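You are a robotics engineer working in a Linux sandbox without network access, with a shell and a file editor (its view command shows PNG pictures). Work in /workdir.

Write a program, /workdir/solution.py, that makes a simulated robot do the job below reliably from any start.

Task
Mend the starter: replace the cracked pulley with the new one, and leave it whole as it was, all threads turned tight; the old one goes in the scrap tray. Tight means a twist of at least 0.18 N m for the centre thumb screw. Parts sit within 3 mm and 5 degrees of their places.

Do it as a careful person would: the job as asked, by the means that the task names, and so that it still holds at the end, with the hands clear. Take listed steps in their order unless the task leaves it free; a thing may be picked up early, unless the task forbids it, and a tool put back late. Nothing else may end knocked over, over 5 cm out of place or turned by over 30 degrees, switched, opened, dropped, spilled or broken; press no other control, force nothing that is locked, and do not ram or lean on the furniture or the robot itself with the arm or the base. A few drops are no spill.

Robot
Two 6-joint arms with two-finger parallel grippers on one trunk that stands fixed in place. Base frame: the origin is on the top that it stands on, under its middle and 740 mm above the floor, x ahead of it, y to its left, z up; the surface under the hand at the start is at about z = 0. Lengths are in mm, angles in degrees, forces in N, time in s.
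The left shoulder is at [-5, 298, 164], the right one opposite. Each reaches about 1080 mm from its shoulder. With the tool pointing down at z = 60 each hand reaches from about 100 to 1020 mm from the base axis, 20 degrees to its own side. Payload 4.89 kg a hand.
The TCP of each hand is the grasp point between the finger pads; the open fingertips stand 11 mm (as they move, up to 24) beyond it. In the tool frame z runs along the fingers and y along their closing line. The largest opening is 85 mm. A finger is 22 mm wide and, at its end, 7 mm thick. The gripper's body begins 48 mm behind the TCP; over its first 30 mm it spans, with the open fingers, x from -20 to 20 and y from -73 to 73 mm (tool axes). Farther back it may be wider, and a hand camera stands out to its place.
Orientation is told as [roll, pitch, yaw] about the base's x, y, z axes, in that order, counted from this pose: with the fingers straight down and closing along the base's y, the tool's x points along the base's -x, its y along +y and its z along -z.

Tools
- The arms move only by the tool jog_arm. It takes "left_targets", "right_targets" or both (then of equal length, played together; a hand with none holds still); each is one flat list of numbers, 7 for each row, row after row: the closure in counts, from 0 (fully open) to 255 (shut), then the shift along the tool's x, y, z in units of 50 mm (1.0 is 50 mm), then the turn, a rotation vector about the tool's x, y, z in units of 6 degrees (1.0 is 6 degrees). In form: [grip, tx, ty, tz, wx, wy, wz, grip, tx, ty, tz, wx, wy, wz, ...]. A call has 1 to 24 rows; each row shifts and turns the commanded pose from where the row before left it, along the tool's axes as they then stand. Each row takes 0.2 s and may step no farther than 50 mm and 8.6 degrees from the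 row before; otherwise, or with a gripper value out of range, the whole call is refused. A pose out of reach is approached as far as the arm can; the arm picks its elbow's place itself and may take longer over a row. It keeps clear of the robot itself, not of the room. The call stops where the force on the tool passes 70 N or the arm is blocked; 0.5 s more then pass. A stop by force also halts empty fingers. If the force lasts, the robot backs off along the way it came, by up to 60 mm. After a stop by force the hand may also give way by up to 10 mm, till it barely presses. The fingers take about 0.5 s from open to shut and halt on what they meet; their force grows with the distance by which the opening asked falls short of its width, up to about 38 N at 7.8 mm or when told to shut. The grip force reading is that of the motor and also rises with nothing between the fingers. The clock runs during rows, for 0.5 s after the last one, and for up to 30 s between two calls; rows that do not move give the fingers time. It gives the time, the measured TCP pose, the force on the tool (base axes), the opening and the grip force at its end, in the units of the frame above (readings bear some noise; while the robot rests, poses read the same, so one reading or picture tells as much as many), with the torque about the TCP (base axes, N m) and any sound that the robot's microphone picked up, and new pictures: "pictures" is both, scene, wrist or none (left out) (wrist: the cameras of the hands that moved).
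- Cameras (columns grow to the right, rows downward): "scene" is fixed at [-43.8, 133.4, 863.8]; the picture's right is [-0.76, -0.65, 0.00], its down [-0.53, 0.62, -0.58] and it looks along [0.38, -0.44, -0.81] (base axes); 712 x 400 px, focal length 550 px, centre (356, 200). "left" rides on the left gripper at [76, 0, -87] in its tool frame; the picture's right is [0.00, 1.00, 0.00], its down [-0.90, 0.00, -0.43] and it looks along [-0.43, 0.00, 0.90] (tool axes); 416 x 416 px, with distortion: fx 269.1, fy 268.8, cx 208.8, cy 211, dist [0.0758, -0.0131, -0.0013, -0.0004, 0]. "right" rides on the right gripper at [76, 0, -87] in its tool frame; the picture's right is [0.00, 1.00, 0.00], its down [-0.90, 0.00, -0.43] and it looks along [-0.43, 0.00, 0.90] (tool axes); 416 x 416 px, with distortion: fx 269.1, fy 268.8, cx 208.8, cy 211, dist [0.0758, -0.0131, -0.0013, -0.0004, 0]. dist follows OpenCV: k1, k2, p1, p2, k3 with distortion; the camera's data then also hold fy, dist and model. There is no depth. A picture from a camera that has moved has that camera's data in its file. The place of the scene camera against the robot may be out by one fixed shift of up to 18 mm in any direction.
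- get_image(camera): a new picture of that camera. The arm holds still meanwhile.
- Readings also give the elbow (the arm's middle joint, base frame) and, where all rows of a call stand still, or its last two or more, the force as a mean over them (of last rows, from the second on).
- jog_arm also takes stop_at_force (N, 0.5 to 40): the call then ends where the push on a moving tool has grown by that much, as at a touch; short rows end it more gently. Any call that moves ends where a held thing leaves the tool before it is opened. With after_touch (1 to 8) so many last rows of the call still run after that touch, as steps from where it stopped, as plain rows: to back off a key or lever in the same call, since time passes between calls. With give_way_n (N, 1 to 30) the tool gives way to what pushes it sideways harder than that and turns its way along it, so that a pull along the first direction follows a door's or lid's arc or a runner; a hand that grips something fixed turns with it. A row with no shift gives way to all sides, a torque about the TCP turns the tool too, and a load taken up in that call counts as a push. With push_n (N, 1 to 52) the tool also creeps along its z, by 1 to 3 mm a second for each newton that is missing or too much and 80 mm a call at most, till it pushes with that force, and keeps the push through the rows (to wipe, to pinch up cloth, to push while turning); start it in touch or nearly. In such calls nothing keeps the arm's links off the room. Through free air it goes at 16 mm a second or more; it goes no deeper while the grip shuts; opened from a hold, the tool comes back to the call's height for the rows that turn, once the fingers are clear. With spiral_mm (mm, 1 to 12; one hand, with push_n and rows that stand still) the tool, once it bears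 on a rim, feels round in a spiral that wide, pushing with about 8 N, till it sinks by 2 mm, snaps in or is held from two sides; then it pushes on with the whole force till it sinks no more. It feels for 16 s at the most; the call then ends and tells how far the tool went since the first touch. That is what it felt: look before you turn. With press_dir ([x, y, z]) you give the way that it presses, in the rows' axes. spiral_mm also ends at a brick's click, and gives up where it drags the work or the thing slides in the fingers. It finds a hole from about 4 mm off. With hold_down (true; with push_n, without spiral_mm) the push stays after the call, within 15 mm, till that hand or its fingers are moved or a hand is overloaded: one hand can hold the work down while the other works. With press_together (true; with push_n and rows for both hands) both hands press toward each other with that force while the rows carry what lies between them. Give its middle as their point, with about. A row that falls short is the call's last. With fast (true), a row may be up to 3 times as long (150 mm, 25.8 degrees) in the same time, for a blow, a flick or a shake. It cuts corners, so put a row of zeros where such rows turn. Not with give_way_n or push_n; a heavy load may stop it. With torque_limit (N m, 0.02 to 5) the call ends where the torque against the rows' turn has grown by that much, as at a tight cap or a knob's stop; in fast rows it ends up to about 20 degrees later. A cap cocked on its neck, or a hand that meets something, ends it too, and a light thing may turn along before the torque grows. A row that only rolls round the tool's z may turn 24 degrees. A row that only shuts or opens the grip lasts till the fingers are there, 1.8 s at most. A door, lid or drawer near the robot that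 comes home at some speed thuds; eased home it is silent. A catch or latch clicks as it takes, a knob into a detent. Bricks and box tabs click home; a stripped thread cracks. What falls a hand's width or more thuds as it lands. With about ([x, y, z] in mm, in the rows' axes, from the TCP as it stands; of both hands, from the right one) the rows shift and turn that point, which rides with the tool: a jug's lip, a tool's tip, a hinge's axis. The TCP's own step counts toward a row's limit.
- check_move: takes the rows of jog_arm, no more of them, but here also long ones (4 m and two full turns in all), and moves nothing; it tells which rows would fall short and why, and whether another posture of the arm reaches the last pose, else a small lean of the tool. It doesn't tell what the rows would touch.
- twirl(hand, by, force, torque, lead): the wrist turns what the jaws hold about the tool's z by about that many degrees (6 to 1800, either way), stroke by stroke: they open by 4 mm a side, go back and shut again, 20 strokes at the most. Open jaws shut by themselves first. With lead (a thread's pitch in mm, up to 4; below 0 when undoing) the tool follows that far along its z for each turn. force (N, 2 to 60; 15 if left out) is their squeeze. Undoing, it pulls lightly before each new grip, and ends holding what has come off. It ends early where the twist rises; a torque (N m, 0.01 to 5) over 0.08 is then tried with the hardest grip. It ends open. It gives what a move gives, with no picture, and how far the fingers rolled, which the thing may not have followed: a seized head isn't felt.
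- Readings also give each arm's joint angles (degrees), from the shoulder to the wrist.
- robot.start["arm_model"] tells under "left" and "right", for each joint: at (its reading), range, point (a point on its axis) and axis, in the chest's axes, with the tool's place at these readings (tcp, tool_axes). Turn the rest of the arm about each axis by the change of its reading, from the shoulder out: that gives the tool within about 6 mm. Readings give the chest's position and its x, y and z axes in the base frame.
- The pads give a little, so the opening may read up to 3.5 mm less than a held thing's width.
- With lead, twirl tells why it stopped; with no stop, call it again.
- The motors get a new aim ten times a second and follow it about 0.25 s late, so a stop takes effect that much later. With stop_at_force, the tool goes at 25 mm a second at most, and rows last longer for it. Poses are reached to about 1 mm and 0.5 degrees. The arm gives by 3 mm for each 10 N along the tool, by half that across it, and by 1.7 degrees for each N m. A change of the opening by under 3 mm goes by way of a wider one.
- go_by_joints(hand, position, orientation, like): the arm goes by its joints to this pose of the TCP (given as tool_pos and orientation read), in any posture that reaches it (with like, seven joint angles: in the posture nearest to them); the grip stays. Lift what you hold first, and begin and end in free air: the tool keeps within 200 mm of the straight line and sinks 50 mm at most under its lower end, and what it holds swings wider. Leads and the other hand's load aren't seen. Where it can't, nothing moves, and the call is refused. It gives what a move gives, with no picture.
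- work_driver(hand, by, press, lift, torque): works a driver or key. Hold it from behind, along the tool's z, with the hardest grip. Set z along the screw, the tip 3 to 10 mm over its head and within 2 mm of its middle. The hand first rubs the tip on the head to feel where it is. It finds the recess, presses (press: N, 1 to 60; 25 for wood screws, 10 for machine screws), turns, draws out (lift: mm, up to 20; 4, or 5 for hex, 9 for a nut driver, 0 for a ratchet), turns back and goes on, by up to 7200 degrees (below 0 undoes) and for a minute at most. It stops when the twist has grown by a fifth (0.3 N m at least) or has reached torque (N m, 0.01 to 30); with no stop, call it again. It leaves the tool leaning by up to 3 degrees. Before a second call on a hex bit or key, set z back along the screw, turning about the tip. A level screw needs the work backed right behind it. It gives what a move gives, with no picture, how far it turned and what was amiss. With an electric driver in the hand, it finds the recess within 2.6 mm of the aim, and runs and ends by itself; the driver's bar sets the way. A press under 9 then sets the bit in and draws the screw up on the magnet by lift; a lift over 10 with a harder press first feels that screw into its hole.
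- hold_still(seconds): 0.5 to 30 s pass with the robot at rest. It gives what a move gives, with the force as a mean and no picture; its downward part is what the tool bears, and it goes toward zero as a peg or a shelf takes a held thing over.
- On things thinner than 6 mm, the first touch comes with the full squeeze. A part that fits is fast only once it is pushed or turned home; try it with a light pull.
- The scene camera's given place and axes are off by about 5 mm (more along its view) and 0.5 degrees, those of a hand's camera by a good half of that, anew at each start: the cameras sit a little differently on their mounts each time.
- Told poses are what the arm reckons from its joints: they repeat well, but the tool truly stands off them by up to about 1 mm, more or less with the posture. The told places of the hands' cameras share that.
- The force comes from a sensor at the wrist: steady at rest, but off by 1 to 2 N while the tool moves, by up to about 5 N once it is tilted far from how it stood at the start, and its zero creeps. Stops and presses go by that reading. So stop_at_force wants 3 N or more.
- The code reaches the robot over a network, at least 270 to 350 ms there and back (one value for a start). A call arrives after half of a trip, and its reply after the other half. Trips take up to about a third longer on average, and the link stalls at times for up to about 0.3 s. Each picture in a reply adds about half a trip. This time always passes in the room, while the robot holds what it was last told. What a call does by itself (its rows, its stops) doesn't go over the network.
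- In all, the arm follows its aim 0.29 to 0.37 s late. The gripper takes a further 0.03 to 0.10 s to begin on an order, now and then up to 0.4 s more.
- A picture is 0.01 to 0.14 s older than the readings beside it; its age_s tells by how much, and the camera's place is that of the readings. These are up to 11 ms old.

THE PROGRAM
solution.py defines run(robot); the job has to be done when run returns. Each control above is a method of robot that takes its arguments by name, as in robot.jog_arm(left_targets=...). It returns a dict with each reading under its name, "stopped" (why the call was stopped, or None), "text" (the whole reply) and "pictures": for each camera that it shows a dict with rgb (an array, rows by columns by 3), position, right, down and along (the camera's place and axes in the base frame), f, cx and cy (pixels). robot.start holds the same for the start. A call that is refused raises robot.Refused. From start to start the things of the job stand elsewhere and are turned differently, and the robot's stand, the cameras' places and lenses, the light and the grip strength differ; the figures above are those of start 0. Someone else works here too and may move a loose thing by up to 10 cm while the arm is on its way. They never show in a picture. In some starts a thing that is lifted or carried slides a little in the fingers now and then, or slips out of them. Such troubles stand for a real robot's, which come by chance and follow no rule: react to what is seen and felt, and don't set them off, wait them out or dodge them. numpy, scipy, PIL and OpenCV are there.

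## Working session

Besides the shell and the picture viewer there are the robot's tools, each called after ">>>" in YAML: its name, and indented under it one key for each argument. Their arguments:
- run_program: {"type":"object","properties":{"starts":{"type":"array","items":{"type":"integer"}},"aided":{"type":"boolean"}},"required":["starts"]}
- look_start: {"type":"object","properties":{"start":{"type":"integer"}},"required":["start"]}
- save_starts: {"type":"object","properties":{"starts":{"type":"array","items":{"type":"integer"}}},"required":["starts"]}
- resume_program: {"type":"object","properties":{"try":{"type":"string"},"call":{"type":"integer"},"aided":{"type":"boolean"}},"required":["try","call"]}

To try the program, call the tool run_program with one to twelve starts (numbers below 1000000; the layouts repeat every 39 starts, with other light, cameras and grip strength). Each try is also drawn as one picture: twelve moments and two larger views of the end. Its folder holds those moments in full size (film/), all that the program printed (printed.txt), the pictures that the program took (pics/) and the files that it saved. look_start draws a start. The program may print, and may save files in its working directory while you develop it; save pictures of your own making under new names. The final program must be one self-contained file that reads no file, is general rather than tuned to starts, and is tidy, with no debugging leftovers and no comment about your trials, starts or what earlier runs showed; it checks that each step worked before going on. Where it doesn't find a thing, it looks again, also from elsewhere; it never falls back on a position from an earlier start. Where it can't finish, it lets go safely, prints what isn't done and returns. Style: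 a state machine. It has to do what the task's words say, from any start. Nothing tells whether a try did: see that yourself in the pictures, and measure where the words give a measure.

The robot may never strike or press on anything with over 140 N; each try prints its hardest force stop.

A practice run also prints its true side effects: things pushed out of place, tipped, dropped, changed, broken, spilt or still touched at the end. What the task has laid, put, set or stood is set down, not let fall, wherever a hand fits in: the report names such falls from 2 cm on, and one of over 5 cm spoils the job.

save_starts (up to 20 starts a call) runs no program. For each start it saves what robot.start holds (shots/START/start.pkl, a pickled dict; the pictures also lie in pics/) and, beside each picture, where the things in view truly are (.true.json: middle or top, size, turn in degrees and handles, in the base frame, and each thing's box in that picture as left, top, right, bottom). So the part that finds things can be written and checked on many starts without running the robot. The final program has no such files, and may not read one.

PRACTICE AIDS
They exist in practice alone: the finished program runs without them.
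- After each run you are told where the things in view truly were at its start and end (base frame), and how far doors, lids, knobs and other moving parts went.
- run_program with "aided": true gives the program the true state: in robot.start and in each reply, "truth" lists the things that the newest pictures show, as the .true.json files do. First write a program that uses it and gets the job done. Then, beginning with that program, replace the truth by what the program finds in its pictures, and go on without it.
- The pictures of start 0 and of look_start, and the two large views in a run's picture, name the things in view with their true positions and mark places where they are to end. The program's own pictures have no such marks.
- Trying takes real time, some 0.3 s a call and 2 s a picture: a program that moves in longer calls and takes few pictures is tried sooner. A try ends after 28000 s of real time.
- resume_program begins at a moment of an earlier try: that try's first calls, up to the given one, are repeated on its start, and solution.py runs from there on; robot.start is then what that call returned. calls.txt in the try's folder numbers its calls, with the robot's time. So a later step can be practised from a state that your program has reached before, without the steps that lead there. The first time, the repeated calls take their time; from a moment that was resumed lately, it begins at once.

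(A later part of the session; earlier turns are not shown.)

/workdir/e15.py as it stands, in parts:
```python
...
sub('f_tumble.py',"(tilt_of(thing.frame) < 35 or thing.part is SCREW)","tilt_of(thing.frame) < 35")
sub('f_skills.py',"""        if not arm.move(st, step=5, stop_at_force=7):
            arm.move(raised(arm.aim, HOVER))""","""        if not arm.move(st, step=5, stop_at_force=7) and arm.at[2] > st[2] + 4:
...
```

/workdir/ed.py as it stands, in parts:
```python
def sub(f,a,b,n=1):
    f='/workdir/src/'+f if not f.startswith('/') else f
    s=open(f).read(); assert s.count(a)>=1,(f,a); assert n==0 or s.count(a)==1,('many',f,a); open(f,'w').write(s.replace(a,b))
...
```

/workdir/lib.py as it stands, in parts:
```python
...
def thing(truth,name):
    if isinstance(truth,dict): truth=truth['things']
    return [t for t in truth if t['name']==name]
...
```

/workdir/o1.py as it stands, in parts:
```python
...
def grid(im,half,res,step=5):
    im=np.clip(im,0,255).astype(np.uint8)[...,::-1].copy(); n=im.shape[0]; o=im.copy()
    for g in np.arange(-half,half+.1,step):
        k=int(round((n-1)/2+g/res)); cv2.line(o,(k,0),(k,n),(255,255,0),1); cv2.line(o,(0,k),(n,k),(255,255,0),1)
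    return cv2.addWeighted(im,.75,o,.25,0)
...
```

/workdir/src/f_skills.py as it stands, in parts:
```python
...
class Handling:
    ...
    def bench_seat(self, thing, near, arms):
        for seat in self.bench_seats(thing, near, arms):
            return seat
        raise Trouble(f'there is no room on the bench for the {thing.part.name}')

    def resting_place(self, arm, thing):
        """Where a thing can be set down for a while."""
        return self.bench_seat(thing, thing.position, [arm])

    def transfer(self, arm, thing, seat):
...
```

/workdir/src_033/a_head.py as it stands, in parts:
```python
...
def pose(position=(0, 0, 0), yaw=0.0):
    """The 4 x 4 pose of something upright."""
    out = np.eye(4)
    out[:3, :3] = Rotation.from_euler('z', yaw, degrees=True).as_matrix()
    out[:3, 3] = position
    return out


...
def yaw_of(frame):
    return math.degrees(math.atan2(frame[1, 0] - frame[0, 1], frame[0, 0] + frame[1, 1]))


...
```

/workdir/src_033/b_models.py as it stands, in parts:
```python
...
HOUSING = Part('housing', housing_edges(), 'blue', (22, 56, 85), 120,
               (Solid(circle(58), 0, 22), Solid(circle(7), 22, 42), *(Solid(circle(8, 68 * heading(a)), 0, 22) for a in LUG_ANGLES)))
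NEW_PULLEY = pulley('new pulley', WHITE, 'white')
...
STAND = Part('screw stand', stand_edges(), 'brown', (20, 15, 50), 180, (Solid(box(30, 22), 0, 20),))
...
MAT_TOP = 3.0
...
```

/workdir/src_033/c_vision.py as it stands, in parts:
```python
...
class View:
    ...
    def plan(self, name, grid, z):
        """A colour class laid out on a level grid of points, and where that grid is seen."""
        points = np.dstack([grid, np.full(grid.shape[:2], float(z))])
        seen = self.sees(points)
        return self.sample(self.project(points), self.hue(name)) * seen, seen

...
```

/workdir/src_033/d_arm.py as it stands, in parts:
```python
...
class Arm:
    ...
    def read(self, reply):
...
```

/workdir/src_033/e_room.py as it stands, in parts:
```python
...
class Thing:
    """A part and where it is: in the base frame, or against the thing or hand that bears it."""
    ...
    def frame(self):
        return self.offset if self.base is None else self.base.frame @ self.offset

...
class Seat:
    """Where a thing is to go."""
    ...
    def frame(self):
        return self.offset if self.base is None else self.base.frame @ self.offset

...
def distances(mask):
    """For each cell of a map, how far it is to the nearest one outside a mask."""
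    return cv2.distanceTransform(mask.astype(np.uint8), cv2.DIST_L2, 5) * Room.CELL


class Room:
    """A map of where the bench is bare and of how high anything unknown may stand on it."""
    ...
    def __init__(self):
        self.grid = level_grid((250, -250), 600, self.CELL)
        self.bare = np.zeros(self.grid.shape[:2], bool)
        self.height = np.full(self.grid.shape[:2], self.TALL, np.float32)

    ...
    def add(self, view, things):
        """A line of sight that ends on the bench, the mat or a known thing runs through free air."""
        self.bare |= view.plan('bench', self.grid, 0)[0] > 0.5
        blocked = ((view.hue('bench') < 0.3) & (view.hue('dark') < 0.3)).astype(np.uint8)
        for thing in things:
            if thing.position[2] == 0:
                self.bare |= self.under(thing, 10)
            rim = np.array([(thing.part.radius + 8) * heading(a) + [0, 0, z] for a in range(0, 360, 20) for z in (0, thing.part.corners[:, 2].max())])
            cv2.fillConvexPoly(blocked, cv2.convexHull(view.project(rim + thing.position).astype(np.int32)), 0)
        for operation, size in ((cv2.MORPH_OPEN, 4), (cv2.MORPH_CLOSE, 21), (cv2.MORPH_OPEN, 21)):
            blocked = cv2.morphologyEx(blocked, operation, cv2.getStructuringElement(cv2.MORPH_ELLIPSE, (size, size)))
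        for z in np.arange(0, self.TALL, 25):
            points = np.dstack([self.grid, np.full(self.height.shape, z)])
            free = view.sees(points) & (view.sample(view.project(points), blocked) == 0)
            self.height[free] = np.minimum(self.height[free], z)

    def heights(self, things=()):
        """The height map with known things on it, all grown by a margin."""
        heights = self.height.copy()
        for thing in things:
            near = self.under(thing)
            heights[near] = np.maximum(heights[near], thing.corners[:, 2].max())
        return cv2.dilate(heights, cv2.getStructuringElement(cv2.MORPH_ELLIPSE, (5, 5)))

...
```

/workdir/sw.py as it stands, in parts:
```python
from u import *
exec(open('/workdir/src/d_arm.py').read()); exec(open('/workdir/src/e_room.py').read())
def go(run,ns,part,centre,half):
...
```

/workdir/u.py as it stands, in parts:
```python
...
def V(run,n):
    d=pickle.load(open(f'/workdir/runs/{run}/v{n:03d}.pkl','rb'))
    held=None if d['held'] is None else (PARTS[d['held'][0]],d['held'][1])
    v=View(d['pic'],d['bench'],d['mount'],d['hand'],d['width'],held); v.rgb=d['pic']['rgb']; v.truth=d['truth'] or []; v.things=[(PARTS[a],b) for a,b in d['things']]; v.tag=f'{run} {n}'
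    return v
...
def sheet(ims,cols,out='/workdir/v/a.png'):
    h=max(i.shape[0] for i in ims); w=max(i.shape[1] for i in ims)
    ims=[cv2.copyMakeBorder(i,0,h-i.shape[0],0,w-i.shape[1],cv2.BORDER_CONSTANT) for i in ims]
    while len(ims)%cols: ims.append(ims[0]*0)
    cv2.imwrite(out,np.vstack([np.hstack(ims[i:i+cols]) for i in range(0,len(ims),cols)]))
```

>>> run_program:
  starts: [87,51,63,57]
  aided: true

```text
start 87: the program ran to its end; ended at 793 s after 555 calls; force stops 0; side effects: none; picture: runs/034_start87/film.png
truly, at the start (base frame, mm): recoil starter housing middle [205.0, -420.0, 24.0], turned -90.0 degrees; new pulley middle [159.0, -187.0, 16.0], turned -110.0 degrees; friction plate middle [215.0, -420.0, 47.0], turned -90.0 degrees; centre thumb screw middle [215.0, -420.0, 50.0], turned -90.0 degrees; cracked pulley middle [215.0, -420.0, 28.0], turned -90.0 degrees; scrap top [210.0, -640.0, 4.0], turned -90.0 degrees; case thumb nut middle [329.0, -25.0, 8.0], turned -90.0 degrees; gear case cover middle [312.0, 127.0, 22.0], turned -90.0 degrees; screw stand middle [295.0, -230.0, 10.0], turned -90.0 degrees; leaflet middle [465.0, -378.0, 133.0], turned -86.0 degrees; scrap tray middle [210.0, -640.0, 14.0], turned -90.0 degrees; throttle lockout lever middle [67.0, -1186.0, 10.0], turned -84.0 degrees; upper handle shell middle [223.0, -1218.0, 7.0], turned -86.0 degrees
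truly, at the end (base frame, mm): recoil starter housing middle [205.0, -420.0, 24.0], turned -90.0 degrees; new pulley middle [216.0, -420.0, 28.0], turned 90.0 degrees; starter pawl middle [234.0, -427.0, 39.0], turned -91.0 degrees; starter pawl middle [137.0, -153.0, 5.0], turned 29.0 degrees; friction plate middle [246.0, -121.0, 7.0], turned -90.0 degrees; centre thumb screw middle [296.0, -231.0, 24.0], turned -128.0 degrees; cracked pulley middle [446.0, -30.0, 16.0], turned -88.0 degrees; scrap top [210.0, -640.0, 4.0], turned -90.0 degrees; case thumb nut middle [205.0, -25.0, 8.0], turned -90.0 degrees; screw stand middle [295.0, -230.0, 10.0], turned -90.0 degrees; case thumb nut middle [267.0, -25.0, 8.0], turned -90.0 degrees; case thumb nut middle [329.0, -25.0, 8.0], turned -90.0 degrees; gear case cover middle [312.0, 127.0, 22.0], turned -90.0 degrees; leaflet middle [465.0, -378.0, 133.0], turned -86.0 degrees
remove_pulley: the cracked pulley slipped out of the fingers
fit_pawls: the pawl slipped out of the fingers
fit_pawls: the pawl does not go into its place from this grip
fit_pawls: the pawl does not go into its place from this grip
fit_pawls: the pawl does not go into its place from this grip
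fit_pawls: the pawl does not go into its place from this grip
fit_pawls: the pawl does not go into its place from this grip
Not done: fitting the pawls; closing the starter and tightening its screw; putting the old pulley in the scrap tray

start 51: the program ran to its end; ended at 923 s after 507 calls; force stops 0; side effects: none; picture: runs/034_start51/film.png
truly, at the start (base frame, mm): recoil starter housing middle [205.0, -420.0, 24.0], turned -90.0 degrees; new pulley middle [168.0, -159.0, 16.0], turned 65.0 degrees; friction plate middle [215.0, -420.0, 47.0], turned -90.0 degrees; centre thumb screw middle [215.0, -420.0, 50.0], turned -90.0 degrees; cracked pulley middle [215.0, -420.0, 28.0], turned -90.0 degrees; scrap top [210.0, -640.0, 4.0], turned -90.0 degrees; case thumb nut middle [329.0, -25.0, 8.0], turned -90.0 degrees; case thumb nut middle [267.0, -25.0, 8.0], turned -90.0 degrees; gear case cover middle [312.0, 127.0, 22.0], turned -90.0 degrees; screw stand middle [295.0, -230.0, 10.0], turned -90.0 degrees; scrap tray middle [210.0, -640.0, 14.0], turned -90.0 degrees; upper handle shell middle [223.0, -1218.0, 7.0], turned -86.0 degrees; leaflet middle [451.0, -385.0, 133.0], turned -90.0 degrees
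truly, at the end (base frame, mm): recoil starter housing middle [205.0, -421.0, 24.0], turned -90.0 degrees; new pulley middle [215.0, -421.0, 28.0], turned 91.0 degrees; starter pawl middle [197.0, -414.0, 39.0], turned 91.0 degrees; starter pawl middle [232.0, -428.0, 39.0], turned -90.0 degrees; friction plate middle [215.0, -421.0, 47.0], turned 76.0 degrees; centre thumb screw middle [215.0, -421.0, 50.0], turned 145.0 degrees; cracked pulley middle [211.0, -640.0, 20.0], turned 165.0 degrees; scrap top [210.0, -640.0, 4.0], turned -90.0 degrees; scrap tray middle [210.0, -640.0, 14.0], turned -90.0 degrees; leaflet middle [527.0, 400.0, 133.0], turned -90.0 degrees; leaflet middle [456.0, -385.0, 133.0], turned -90.0 degrees
fit_pawls: the pawl slipped out of the fingers
fit_plate: the friction plate slipped out of the fingers
scrap_pulley: the cracked pulley slipped out of the fingers
The starter is mended, and the old pulley is in the scrap tray.

start 63: the program ran to its end; ended at 1470 s after 941 calls; force stops 0; side effects: none; picture: runs/034_start63/film.png
truly, at the start (base frame, mm): recoil starter housing middle [205.0, -420.0, 24.0], turned -90.0 degrees; new pulley middle [154.0, -175.0, 16.0], turned 50.0 degrees; friction plate middle [215.0, -420.0, 47.0], turned -90.0 degrees; centre thumb screw middle [215.0, -420.0, 50.0], turned -90.0 degrees; cracked pulley middle [215.0, -420.0, 28.0], turned -90.0 degrees; scrap top [210.0, -640.0, 4.0], turned -90.0 degrees; case thumb nut middle [329.0, -25.0, 8.0], turned -90.0 degrees; gear case cover middle [312.0, 127.0, 22.0], turned -90.0 degrees; screw stand middle [295.0, -230.0, 10.0], turned -90.0 degrees; scrap tray middle [210.0, -640.0, 14.0], turned -90.0 degrees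; upper handle shell middle [223.0, -1218.0, 7.0], turned -86.0 degrees; leaflet middle [465.0, -407.0, 133.0], turned -84.0 degrees
truly, at the end (base frame, mm): recoil starter housing middle [204.0, -420.0, 24.0], turned -89.0 degrees; new pulley middle [214.0, -420.0, 28.0], turned 92.0 degrees; starter pawl middle [231.0, -427.0, 39.0], turned -89.0 degrees; friction plate middle [214.0, -420.0, 47.0], turned -165.0 degrees; centre thumb screw middle [214.0, -420.0, 50.0], turned -112.0 degrees; cracked pulley middle [208.0, -642.0, 20.0], turned -90.0 degrees; scrap top [210.0, -640.0, 4.0], turned -90.0 degrees; scrap tray middle [210.0, -640.0, 14.0], turned -90.0 degrees; leaflet middle [527.0, 400.0, 133.0], turned -90.0 degrees; leaflet middle [465.0, -407.0, 133.0], turned -84.0 degrees; gear case base middle [269.0, 402.0, 31.0], turned -90.0 degrees
fit_pawls: the pawl slipped out of the fingers
right_fallen: the fingers met something on their way down
right_fallen: the fingers met something on their way down
right_fallen: the fingers met something on their way down
right_fallen: the fingers met something on their way down
right_fallen: the pawl slipped out of the fingers
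fit_plate: the friction plate slipped out of the fingers
start_screw: the thumb screw slipped out of the fingers
The starter is mended, and the old pulley is in the scrap tray.

start 57: the program ran to its end; ended at 1145 s after 609 calls; force stops 0; side effects: none; picture: runs/034_start57/film.png
truly, at the start (base frame, mm): recoil starter housing middle [305.0, -320.0, 24.0], turned -90.0 degrees; new pulley middle [177.0, -103.0, 16.0], turned 152.0 degrees; starter pawl middle [333.0, -327.0, 39.0], turned -90.0 degrees; friction plate middle [315.0, -320.0, 47.0], turned -90.0 degrees; centre thumb screw middle [315.0, -320.0, 50.0], turned -90.0 degrees; cracked pulley middle [315.0, -320.0, 28.0], turned -90.0 degrees; scrap top [310.0, -540.0, 4.0], turned -90.0 degrees; leaflet middle [593.0, -384.0, 133.0], turned -100.0 degrees; scrap tray middle [310.0, -540.0, 14.0], turned -90.0 degrees; screw stand middle [395.0, -130.0, 10.0], turned -90.0 degrees; case thumb nut middle [429.0, 75.0, 8.0], turned -90.0 degrees; case thumb nut middle [367.0, 75.0, 8.0], turned -90.0 degrees; case thumb nut middle [305.0, 75.0, 8.0], turned -90.0 degrees; grease stopper middle [305.0, 185.0, 17.0], turned -90.0 degrees
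truly, at the end (base frame, mm): recoil starter housing middle [304.0, -318.0, 24.0], turned -90.0 degrees; new pulley middle [314.0, -318.0, 28.0], turned 88.0 degrees; starter pawl middle [331.0, -325.0, 39.0], turned -92.0 degrees; friction plate middle [314.0, -318.0, 47.0], turned 60.0 degrees; centre thumb screw middle [314.0, -318.0, 50.0], turned -149.0 degrees; cracked pulley middle [308.0, -540.0, 20.0], turned -90.0 degrees; scrap top [310.0, -540.0, 4.0], turned -90.0 degrees; scrap tray middle [310.0, -540.0, 14.0], turned -90.0 degrees; leaflet middle [593.0, -384.0, 133.0], turned -100.0 degrees; grease stopper middle [305.0, 185.0, 17.0], turned -90.0 degrees; leaflet middle [627.0, 500.0, 133.0], turned -90.0 degrees; pin block middle [305.0, 240.0, 7.0], turned -90.0 degrees; gear case base middle [369.0, 502.0, 31.0], turned -90.0 degrees
fit_pawls: the pawl slipped out of the fingers
start_screw: the thumb screw slipped out of the fingers
right_fallen: the fingers did not close on the thumb screw
right_fallen: the fingers did not close on the thumb screw
right_fallen: the fingers did not close on the thumb screw
scrap_pulley: the cracked pulley slipped out of the fingers
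The starter is mended, and the old pulley is in the scrap tray.
```

```bash
cd /workdir; cp -r src src_034; python s.py 034 87 | cut -c1-170; awk '/slipped out/ {n++} n>=2' runs/034_start87/log.txt | grep -v -E "TUMBLE" | cut -c1-210 | sed 's/  */ /g' | awk '/STATE resume/ {p=1} p' | grep -v "chk" | head -70
```

```text
== start87 t=793 chk 127 last give_up
    238 induced drop of cracked pulley u 0.19 [ 262.7 -340.5 155.4 -0. 0.1 -164.9]
    243 heard: thud
    243 T:remove_pulley the cracked pulley slipped out of the fingers
    283 ready False tilt 18
    283   loc cracked_pulley v25 q0.63 [ 267.5 -328. 30.8] tilt 18 ERR [ 0.5 -0. -0.2] {[267, -328, 31], T20}
    301 picked w 56.1/56.9 lean -15 -> 3 in hand [-0.4 0. 1.8]
    317 set down [ 445. -31.8 80.7 0.3 3.6 -120.2]
    339 ready True tilt 0 1.00/0.55 1.00/0.54 0.15/0.72 1.00/0.55 0.97/0.76
    339   loc cracked_pulley v29 q0.75 [446.7 -30.5 16.8] tilt 0 ERR [ 0.7 -0.5 0.8] {[446, -30, 16], T0}
    406 fit_pawls wiggle
    413 pawl turn 74 lean -12 [ 432.8 -24.7 50.2 0. -12. -193.6]
    428 induced drop of pawl u 0.84 [ 245.1 -355.7 143.4 -0.1 -9.1 -196.1]
    434 heard: thud
    434 T:fit_pawls the pawl slipped out of the fingers
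    481 rest q0.56 tilt 180 ERR [0.2 0.2 0.1] T180
    481 ready False tilt 180
    481   loc pawl v46 q0.44 [ 196.6 -283.8 5.6] tilt 162 ERR [0.6 0.2 0.6] {[196, -284, 5], T180}
    498 picked w 26.5/26.9 lean 0 -> 67 in hand [0.1 0. 4.4]
    556 set down [ 124.4 -152.1 64.8 -0. 66.9 -74.7]
    578 rest q0.54 tilt 90 ERR [ 0.8 -0. 0.7] T90
    578 ready False tilt 90
    578   loc pawl v50 q0.51 [ 123.9 -138.2 5. ] tilt 99 ERR [ 0.9 -0.2 0. ] {[123, -138, 5], T90}
    595 picked w 26.5/26.8 lean 0 -> 67 in hand [-0.2 0. 6.2]
    619 set down [ 134.8 -167.1 64.7 0.2 66.6 -75.2]
    641 rest q0.62 tilt 0 ERR [ 0.3 -0.1 0.3] T0
    641 ready True tilt 0 0.85/0.65 0.74/0.62 1.00/0.67 0.82/0.63
    641   loc pawl v54 q0.45 [ 133.6 -154.2 5.9] tilt 78 ERR [ 0.6 -0.2 0.9] {[133, -154, 5], T0}
    641 fit_pawls norec housing
    641 fit_pawls norec new pulley
    641 fit_pawls norec pawl
    674 T:fit_pawls the pawl does not go into its place from this grip
    674 fit_pawls norec housing
    674 fit_pawls norec new pulley
    674 fit_pawls norec pawl
    702 T:fit_pawls the pawl does not go into its place from this grip
    702 fit_pawls norec housing
    702 fit_pawls norec new pulley
    702 fit_pawls norec pawl
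    723 slide pawl q0.66 [ 0.2 -0.2 -0.2] tilt 0.3 ERR [-0.1  0.1] z0.1 yaw 0.9 tilt 0
    731 T:fit_pawls the pawl does not go into its place from this grip
    731 fit_pawls norec housing
    731 fit_pawls norec new pulley
    731 fit_pawls norec pawl
    752 slide pawl q0.74 [ 1.6  0.  -2.3] tilt 0.3 ERR [ 0.9 -1.5] z-2.4 yaw 1.1 tilt 0
    761 T:fit_pawls the pawl does not go into its place from this grip
    761 fit_pawls norec housing
    761 fit_pawls norec new pulley
    761 fit_pawls norec pawl
    790 T:fit_pawls the pawl does not go into its place from this grip
 641.0 STATE resume
 641.0 end resume cpu 0.0
 641.0 STATE fit_pawls
 641.0 look 55 left [ 123.5 -219.9 86.8 0.2 -0.3 84.8]
 641.0 rec housing False 0.00/0.00 [ 215.7 -419.9 3. ] -89.6 ERR [0.7 0.1] z0.0 yaw 0.4 tilt 0
 641.0 rec new pulley False [ 216.1 -419.9 12. ] -90.3 ERR [0.1 0.1] z0.0 yaw -0.3 tilt 0
 641.0 rec pawl False [ 235.5 -420.2 34. ] -90.2 ERR [ 101.1 -273.1] z34.0 yaw -115.2 tilt 0
 647.2 jog l 8 [240.9, -360.4, 150.1] [-0.1, 0.1, 84.8] F [-0.2, 0.0, 0.3] Mz -0.03 w 84.7 0.1 
 647.2 look 56 left [ 241.2 -360.4 150. -0.1 0. 84.8]
 647.2 rec housing True 0.96/0.91 [ 215.8 -419.9 3. ] -89.6 ERR [0.8 0.1] z0.0 yaw 0.4 tilt 0
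 647.2 rec new pulley True 0.85/1.00 [ 216.1 -419.9 12. ] -90.7 ERR [0.1 0.1] z0.0 yaw -0.7 tilt 0
 647.2 rec pawl True 1.00/0.89 [ 235.6 -420.1 34. ] -90.5 ERR [ 0.1 -0.1] z0.0 yaw 0.5 tilt 0
 647.2 grip pawl turn -106 lean 0 [ 133.4 -154.7 26.5 0. 0. -81.9]
 654.7 jog l 24 [133.5, -154.1, 71.9] [0.1, 0.0, -82.0] F [-0.2, 0.0, 0.0] Mz -0.03 w 37.7 0.1 
 654.7 look 57 left [ 133.6 -154. 71.9 0.1 0.1 -82. ]
 654.7 rec pawl True 1.00/0.67 [ 125.9 -155.5 0. ] 24.7 ERR [-0.1 0.1] z0.0 yaw -0.3 tilt 0
 656.6 jog l 2 [133.7, -154.3, 57.2] [0.0, 0.0, -81.5] F [-0.6, 0.0, 0.0] Mz -0.02 w 37.7 0.1 
 659.1 jog l 8 {'stop_at_force': 7} [133.7, -154.6, 26.8] [0.0, 0.0, -81.5] F [-0.6, 0.2, 0.6] Mz -0.02 w 37.7 0.1 
 661.1 jog l 4 [133.8, -154.6, 26.8] [0.0, 0.0, -81.5] F [-0.5, 0.1, 0.8] Mz -0.02 w 26.5 15.3 
 661.1 hold pawl [ -0.3 -7.3 -26.8] yaw 106.2
 662.9 jog l 4 {'stop_at_force': 10} [133.7, -154.5, 39.3] [0.0, 0.0, -81.5] F [-0.2, 0.0, 0.0] Mz -0.03 w 26.5 15.1 
 662.9 spot pawl [ 130. -155. 0.]
 665.9 jog l 5 [136.8, -153.7, 75.5] [0.0, -0.1, -76.3] F [-0.3, 0.0, -0.1] Mz -0.07 w 26.5 15.2 
 665.9 look 58 left [ 137.2 -153.8 75.3 -0. -0.1 -76.3]
 665.9 load pawl 0.71 [ -0.1 -7.4 -27.1] yaw 107.2 tilt 0.3 ERR [0.8 0.8] z0.2 yaw 0.9 tilt 0
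 669.7 jog l 11 {'stop_at_force': 7} [137.2, -153.3, 30.8] [0.0, -0.1, -77.2] F [-0.5, 0.0, 0.8] Mz -0.01 w 26.5 15.7 
 671.7 jog l 6 {'stop_at_force': 4} [137.4, -153.3, 26.8] [0.0, -0.1, -77.2] F [-0.4, 0.3, 1.4] Mz -0.02 w 26.5 15.8 stopped in row 6 (left hand): the force on the tool changed by as much as was asked; the 
 671.7 lower True over -0.3 miss [ 0.2 -0. -0.3 -0. 0.2 -0. ]
 673.5 jog l 3 [137.3, -153.7, 72.0] [0.0, -0.1, -77.2] F [-0.5, -0.2, 0.1] Mz -0.03 w 38.4 0.1 
 673.5 TROUBLE fit_pawls the pawl does not go into its place from this grip
 673.5 end fit_pawls cpu 0.4
 673.5 STATE fit_pawls
 673.5 look 59 left [ 137.1 -153.7 71.9 0. -0.1 -77.2]
 673.5 rec housing False 0.00/0.00 [ 215.8 -419.9 3. ] -89.6 ERR [0.8 0.1] z0.0 yaw 0.4 tilt 0
 673.5 rec new pulley False [ 216.1 -419.9 12. ] -90.7 ERR [0.1 0.1] z0.0 yaw -0.7 tilt 0
 673.5 rec pawl False [ 235.6 -420.1 34. ] -90.5 ERR [ 97.1 -274.1] z34.0 yaw -119.5 tilt 0
 677.9 jog l 13 [295.3, -417.4, 149.9] [0.1, 0.2, 2.9] F [-0.4, 0.6, 0.0] Mz -0.02 w 38.4 0.0 
 677.9 look 60 left [ 295.4 -417.2 150.2 0.1 0.2 2.9]
 677.9 rec housing True 1.00/0.69 [ 215.8 -419.7 3. ] -89.6 ERR [0.8 0.3] z0.0 yaw 0.4 tilt 0
 677.9 rec new pulley True 0.86/0.92 [ 216.4 -419.9 12. ] -90.0 ERR [0.4 0.1] z0.0 yaw -0.0 tilt 0
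 677.9 rec pawl True 1.00/0.73 [ 235.5 -420. 34. ] -91.1 ERR [-0.1 0. ] z0.0 yaw -0.1 tilt 0
 677.9 grip pawl turn -106 lean 0 [ 137.1 -153.2 26.5 0. 0. -76. ]
 683.1 jog l 14 [137.3, -153.4, 70.8] [0.1, 0.0, -75.9] F [-0.6, 0.3, 0.2] Mz -0.03 w 38.4 0.0 
 683.1 look 61 left [ 137.4 -153.4 70.4 0.1 0. -75.9]
 683.1 rec pawl True 1.00/0.67 [ 130.3 -154.8 0. ] 28.5 ERR [0.1 0.3] z0.0 yaw -0.5 tilt 0
 685.1 jog l 2 [137.1, -153.7, 55.8] [0.1, 0.0, -77.4] F [-0.4, 0.3, 0.7] Mz -0.02 w 38.4 0.1 
 687.5 jog l 7 {'stop_at_force': 7} [137.3, -153.3, 26.3] [0.1, 0.0, -77.4] F [-0.4, -0.4, 0.6] Mz -0.04 w 38.4 0.0 
 689.4 jog l 4 [137.3, -153.4, 26.3] [0.1, 0.0, -77.4] F [-0.5, 0.0, 0.6] Mz -0.05 w 26.5 15.6 
 689.4 hold pawl [ -0.2 -7.3 -26.3] yaw 105.9
 691.2 jog l 4 {'stop_at_force': 10} [137.1, -153.3, 37.8] [0.1, 0.0, -77.4] F [-0.1, 0.1, -0.4] Mz -0.03 w 26.5 15.6 
 691.2 spot pawl [ 130. -155. 0.]
 694.4 jog l 6 [137.4, -153.4, 74.4] [0.1, -0.1, -75.9] F [-0.2, 0.2, -0.4] Mz -0.01 w 26.5 15.2 
 694.4 look 62 left [ 137.2 -153.4 74.6 0.1 -0.1 -75.9]
 694.4 load pawl 0.74 [ -0.1 -7.3 -26.7] yaw 107.1 tilt 0.2 ERR [0.9 0.3] z-0.1 yaw 1.3 tilt 0
 698.1 jog l 11 {'stop_at_force': 7} [136.9, -153.6, 31.2] [0.1, -0.1, -77.4] F [-0.6, 0.0, 0.4] Mz -0.01 w 26.5 15.3 
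 700.3 jog l 6 {'stop_at_force': 4} [136.7, -153.5, 26.4] [0.1, -0.1, -77.4] F [-0.3, -0.3, 0.3] Mz -0.02 w 26.5 15.5 stopped in row 6 (left hand): the force on the tool changed by as much as was asked; the
 700.3 lower True over -0.3 miss [-0.4 -0.1 -0.3 -0. 0.1 -0.3]
 702.1 jog l 3 [137.5, -153.1, 71.9] [0.1, -0.2, -77.4] F [-0.4, -0.1, 0.0] Mz -0.06 w 38.4 0.0 
 702.1 TROUBLE fit_pawls the pawl does not go into its place from this grip
 702.1 end fit_pawls cpu 0.3
 702.1 STATE fit_pawls
 702.1 look 63 left [ 137.6 -153.1 71.4 0.1 -0.1 -77.4]
 702.1 rec housing False 0.00/0.00 [ 215.8 -419.7 3. ] -89.6 ERR [0.8 0.3] z0.0 yaw 0.4 tilt 0
 702.1 rec new pulley False [ 216.4 -419.9 12. ] -90.0 ERR [0.4 0.1] z0.0 yaw -0.0 tilt 0
 702.1 rec pawl False [ 235.5 -420. 34. ] -91.1 ERR [ 97.9 -274. ] z34.0 yaw -120.1 tilt 0
 706.7 jog l 13 [295.3, -417.2, 149.1] [-0.1, 0.2, 2.4] F [-1.0, 0.0, 0.4] Mz -0.04 w 38.4 0.0 
 706.7 look 64 left [ 295.6 -417.4 149.2 -0.1 0.1 2.5]
 706.7 rec housing True 1.00/0.69 [ 216. -419.8 3. ] -89.6 ERR [1. 0.2] z0.0 yaw 0.4 tilt 0
 706.7 rec new pulley True 0.86/0.92 [ 216.5 -420. 12. ] -89.8 ERR [0.5 0. ] z0.0 yaw 0.2 tilt 0
 706.7 rec pawl True 1.00/0.73 [ 235.6 -420.1 34. ] -91.0 ERR [ 0. -0.1] z0.0 yaw -0.0 tilt 0
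```

```bash
cd /workdir; python - <<'E'
from ed import sub, cut
sub('f_skills.py','''        """Where a thing can be set down for a while."""
        return self.bench_seat(thing, thing.position, [arm])
''','''        """Where a thing can be set down for a while, turned so that other grips come within the wrist's range."""
        spot = self.bench_seat(thing, thing.position, [arm]).frame[:3, 3]
        return Seat(None, pose(spot, yaw_of(thing.frame) + 60), 120)
''')
E
python s.py 034 63 57 | cut -c1-170
```

```text
== start57 t=1145 chk 1 last scrap_pulley
    187 slide friction q0.66 [ 0.5 -0.1 -0.4] tilt 0.4 ERR [0.2 0.7] z0.2 yaw 0.0 tilt 1
    290 induced drop of pawl u 0.00 [ 273.4 -152.7 70.5 -0. 0.1 -196.9]
    294 T:fit_pawls the pawl slipped out of the fingers
    348 rest q0.63 tilt 180 ERR [ 0.5 0.7 -0. ] T180
    348 ready False tilt 180
    348   loc pawl v34 q0.39 [ 196.8 -146.7 6.6] tilt 19 ERR [1.8 0.3 1.6] {[195, -147, 5], T180}
    365 picked w 26.5/26.9 lean 0 -> 67 in hand [-0.3 0. 3.6]
    379 set down [190.4 -84.4 64.7 0. 67.2 -89.8]
    402 rest q0.63 tilt 0 ERR [-0. 0.4 -0. ] T0
    402 ready True tilt 0 0.78/0.65 1.00/0.68 1.00/0.63 1.00/0.68
    402   loc pawl v38 q0.43 [188.7 -78.6 5.2] tilt 73 ERR [ 0.7 -0.6 0.2] {[188, -78, 5], T0}
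    402 fit_pawls norec housing
    402 fit_pawls norec new pulley
    402 fit_pawls norec pawl
    435 fit_pawls wiggle
    479 induced drop of thumb screw u 0.84 [ 325.8 -291.6 104.4 -0. -0.1 -14.6]
    483 T:start_screw the thumb screw slipped out of the fingers
    564 rest q0.24 tilt 90 ERR [-0.8 -0.6 0.4] T57
    564 ready False tilt 67
    564   loc thumb_screw v55 q0.38 [ 296.7 -222.1 9.3] tilt 67 ERR [ 1.7 -1.1 -0.7] {[295, -221, 10], T57}
    580 T:right_fallen the fingers did not close on the thumb screw
    598 rest q0.38 tilt 65 ERR [ 0.4 -0.1 -3. ] T57
    598 ready False tilt 65
    598   loc thumb_screw v59 q0.41 [ 295.9 -220.6 10.6] tilt 63 ERR [0.9 0.4 0.6] {[295, -221, 10], T57}
    616 picked w 26.0/25.6 lean 15 -> -35 in hand [-0.1 0. 5.6]
    632 set down [ 144.4 -125.4 84.1 -0. -35.1 -60.1]
    659 rest q0.18 tilt 90 ERR [2.8 0.1 6.7] T64
    659 ready False tilt 42
    659   loc thumb_screw v63 q0.30 [163.2 -98.6 15.2] tilt 42 ERR [-0.8 -1.6 6.2] {[164, -97, 9], T64}
    680 T:right_fallen the fingers did not close on the thumb screw
    704 rest q0.25 tilt 65 ERR [3.4 1.7 1. ] T64
    704 ready False tilt 63
    704   loc thumb_screw v67 q0.34 [ 168.8 -131.7 11.8] tilt 63 ERR [-1.2 3.3 2.8] {[170, -135, 9], T64}
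    722 T:right_fallen the fingers did not close on the thumb screw
    741 rest q0.65 tilt 65 ERR [-0.7 1. -0.2] T64
    741 ready False tilt 65
    741   loc thumb_screw v71 q0.58 [ 169.1 -133.7 9.4] tilt 75 ERR [-0.9 1.3 0.4] {[170, -135, 9], T64}
    760 picked w 26.0/25.6 lean 30 -> -35 in hand [0.2 0. 5.8]
    775 set down [ 149.8 -115.6 84.4 0.1 -35. -60. ]
    801 rest q0.99 tilt 0 ERR [-0.1 0.3 -1.6] T0
    801 ready True tilt 0 1.00/0.50 1.00/0.50 1.00/0.50 1.00/0.50
    801   loc thumb_screw v75 q0.37 [ 155.6 -124.6 14. ] tilt 0 ERR [-0.4 0.4 -2. ] {[156, -125, 16], T0}
    801 fit_plate norec housing
    801 fit_plate norec friction plate
    825 slide thumb q0.56 [ 0.2 -0.1 -0.2] tilt 0.3 ERR [0.8 0.1] z0.5 yaw 0.0 tilt 0
    958 0.26 [0.06, 0.07, 0.11, 0.12, 0.17, 0.2, 0.2, 0.17, 0.19, 0.25] wound 2216
    1017 induced drop of cracked pulley u 0.97 [ 314.8 -519.5 85.4 0.3 0. -105.3]
    1023 T:scrap_pulley the cracked pulley slipped out of the fingers
    1066 ready False tilt 0
    1066   loc cracked_pulley v99 q0.66 [ 312.6 -518.6 20.9] tilt 0 ERR [-1.4 1.4 0.9] {[314, -520, 20], T0}
    1078 picked w 56.8/57.0 lean 0 -> 0 in hand [0.1 0. 2.4]
    1092 set down [ 270.1 -704.6 81. -0.2 -0. 45. ]
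    1114 ready True tilt 0 1.00/0.57 1.00/0.57 1.00/0.56 1.00/0.55
    1114   loc cracked_pulley v103 q0.79 [ 269. -704.2 16.6] tilt 0 ERR [-1. 0.8 0.6] {[270, -705, 16], T0}
== start63 t=1470 chk 216 last scrap_pulley
    212 slide friction q0.65 [ 1.3  0.1 -0.3] tilt 0.2 ERR [-0.6 -0.2] z-0.2 yaw 0.0 tilt 0
    292 pawl turn 74 lean -12 [433.5 -61.1 50.2 -0. -12. -15.8]
    315 T:fit_pawls the pawl slipped out of the fingers
    358 rest q0.76 tilt 180 ERR [ 0.5 -0.1 0.3] T180
    358 ready False tilt 180
    358   loc pawl v32 q0.50 [347.5 12.6 5.3] tilt 158 ERR [0.5 0.6 0.3] {[347, 12, 5], T180}
    371 T:right_fallen the fingers met something on their way down
    401 rest q0.72 tilt 180 ERR [ 0.4 -0.4 0.2] T180
    401 ready False tilt 180
    401   loc pawl v36 q0.47 [347.6 12.6 5.3] tilt 156 ERR [0.6 0.6 0.3] {[347, 12, 5], T180}
    420 T:right_fallen the fingers met something on their way down
    442 rest q0.79 tilt 180 ERR [ 0.4 -0.4 0.3] T180
    442 ready False tilt 180
    442   loc pawl v40 q0.50 [347.3 12.6 5.2] tilt 160 ERR [0.3 0.6 0.2] {[347, 12, 5], T180}
    461 T:right_fallen the fingers met something on their way down
    486 rest q0.78 tilt 180 ERR [ 0.4 -0.3 0.1] T180
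    486 ready False tilt 180
    486   loc pawl v43 q0.50 [346.4 10.8 8.1] tilt 129 ERR [-0.6 -1.2 3.1] {[347, 12, 5], T180}
    498 T:right_fallen the fingers met something on their way down
    520 rest q0.79 tilt 180 ERR [ 0.3 -0.2 0.2] T180
    520 ready False tilt 180
    520   loc pawl v47 q0.52 [347.3 12.5 5.2] tilt 159 ERR [0.3 0.5 0.2] {[347, 12, 5], T180}
    537 picked w 26.4/26.9 lean -15 -> 67 in hand [-6.9 0. 3.3]
    589 set down [ 195.6 -182.1 64.8 -0.1 67. -89.8]
    612 rest q0.53 tilt 90 ERR [ 0.1 -0. 0.3] T90
    612 ready False tilt 90
    612   loc pawl v51 q0.50 [ 193.4 -159.8 5.6] tilt 79 ERR [ 0.4 0.2 -0.4] {[193, -160, 6], T90}
    627 picked w 26.4/26.7 lean 15 -> -35 in hand [7.8 0. 2.3]
    641 T:right_fallen the pawl slipped out of the fingers
    695 rest q0.47 tilt 90 ERR [-0.5 0.2 0.3] T90
    695 ready False tilt 90
    695   loc pawl v59 q0.50 [ 240.9 -161.4 6.4] tilt 111 ERR [-0.1 -0.4 0.4] {[241, -161, 6], T90}
    711 picked w 26.4/26.7 lean -15 -> 67 in hand [-7. 0. 2.1]
    754 set down [ 175.4 -127.1 64.4 -0.2 66.9 -90.1]
    777 rest q0.74 tilt 0 ERR [-0.4 -0. 0.2] T0
    777 ready True tilt 0 1.00/0.65 1.00/0.70 1.00/0.63 1.00/0.68
    777   loc pawl v63 q0.45 [ 173. -108.1 5.1] tilt 81 ERR [-0. -0.1 0.1] {[173, -108, 5], T0}
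    777 pawl turn 74 lean -12 [ 172.4 -104.2 28.2 -0. -12. -90.1]
    862 induced drop of friction plate u 0.57 [ 233.1 -288.1 80.3 -0.1 -0. -194.2]
    867 T:fit_plate the friction plate slipped out of the fingers
    912 ready True tilt 0 0.88/0.58 0.95/0.58 0.89/0.57 0.85/0.55
    912   loc friction_plate v78 q0.75 [ 232.4 -287.7 7.4] tilt 0 ERR [0.4 0.3 0.4] {[232, -288, 7], T0}
    912 fit_pawls norec housing
    912 fit_pawls norec new pulley
    912 fit_pawls norec pawl
    937 slide friction q0.67 [ 0.3  0.2 -0.5] tilt 0.4 ERR [-0.4 -0. ] z-1.1 yaw 0.0 tilt 0
    958 induced drop of thumb screw u 0.59 [ 248.5 -340.5 103.1 -0.1 0. -151.8]
    963 T:start_screw the thumb screw slipped out of the fingers
    1030 rest q0.86 tilt 180 ERR [-0.4 -0.5 1.4] T180
    1030 ready False tilt 180
    1030   loc thumb_screw v93 q0.72 [ 246.1 -280.6 24. ] tilt 180 ERR [-0.9 -0.6 8. ] {[247, -280, 16], T180}
    1052 picked w 25.5/25.6 lean -30 -> 60 in hand [-6.7 0. 2.5]
    1078 set down [ 142.6 -191.4 66.3 0.4 60. -74.7]
    1100 rest q0.72 tilt 90 ERR [-0.1 -1.8 0.6] T90
    1100 ready False tilt 90
    1100   loc thumb_screw v97 q0.66 [ 142.4 -178.5 14.4] tilt 97 ERR [ 0.4 -1.5 1.4] {[142, -177, 13], T90}
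    1120 picked w 26.0/25.6 lean -15 -> 67 in hand [0.1 0. 6.1]
    1136 set down [ 134.5 -196.1 77. 0.2 66.9 -74.9]
    1158 rest q0.78 tilt 65 ERR [-0. -1.1 0.7] T64
    1158 ready False tilt 65
    1158   loc thumb_screw v101 q0.56 [ 125.6 -172.9 10.2] tilt 67 ERR [-0.4 0.1 1.2] {[126, -173, 9], T64}
    1177 picked w 25.5/25.6 lean -0 -> 65 in hand [-0.4 0. 5.4]
    1193 set down [ 134.2 -201.4 77.7 0.3 65.1 -75.2]
    1216 rest q0.99 tilt 0 ERR [ 0.5 -0.1 -1.1] T0
    1216 ready True tilt 0 1.00/0.50 1.00/0.50 1.00/0.50 1.00/0.50
    1216   loc thumb_screw v105 q0.37 [ 124.7 -183.8 18.4] tilt 35 ERR [-5.3 -0.8 2.4] {[130, -183, 16], T0}
    1216 fit_plate norec housing
    1216 fit_plate norec friction plate
    1390 0.25 [0.05, 0.06, 0.11, 0.11, 0.15, 0.17, 0.19, 0.27] wound 2201
    1456 slide cracked q0.60 [-0.9  0.1  0.2] tilt 0.3 ERR [-0.6  0.5] z1.0 yaw -0.1 tilt 0
```

```bash
cd /workdir; python - <<'E'
from ed import sub, cut
sub('e_room.py',"""        self.bare = np.zeros(self.grid.shape[:2], bool)
""","""        self.bare, self.mat = np.zeros((2, *self.grid.shape[:2]), bool)
""")
sub('e_room.py',"""        self.bare |= view.plan('bench', self.grid, 0)[0] > 0.5
""","""        self.bare |= view.plan('bench', self.grid, 0)[0] > 0.5
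        self.mat |= view.plan('dark', self.grid, MAT_TOP)[0] > 0.2
""")
sub('e_room.py',"""    def heights(self, things=()):""","""    def clutter(self):
        \"\"\"Where anything but the bench or the mat was seen, with a margin.\"\"\"
        return distances(cv2.morphologyEx((self.bare | self.mat).astype(np.uint8), cv2.MORPH_CLOSE, np.ones((2, 2)))) < 1.5 * self.CELL

    def heights(self, things=()):""")
E
cat > t12.py <<'E'
from u import *
exec(''.join(open(f'/workdir/src/{f}.py').read() for f in ('d_arm','e_room')))
ims=[]
for run in ('034_start63','034_start57','033_start45','033_start80'):
    room=Room(); things=[Thing(p,f) for p,f in V(run,6).things if p in (HOUSING,NEW_PULLEY,STAND)]
    for n in (1,2,3,4): room.add(V(run,n),things)
    im=np.dstack([room.clutter()*255,room.bare*160,room.mat*200]).astype(np.uint8)[70:180,50:220][::-1,::-1]
    ims.append(cv2.resize(im,None,fx=4,fy=4,interpolation=cv2.INTER_NEAREST))
sheet(ims,2)
E
python t12.py
```

```text
(no output)
```

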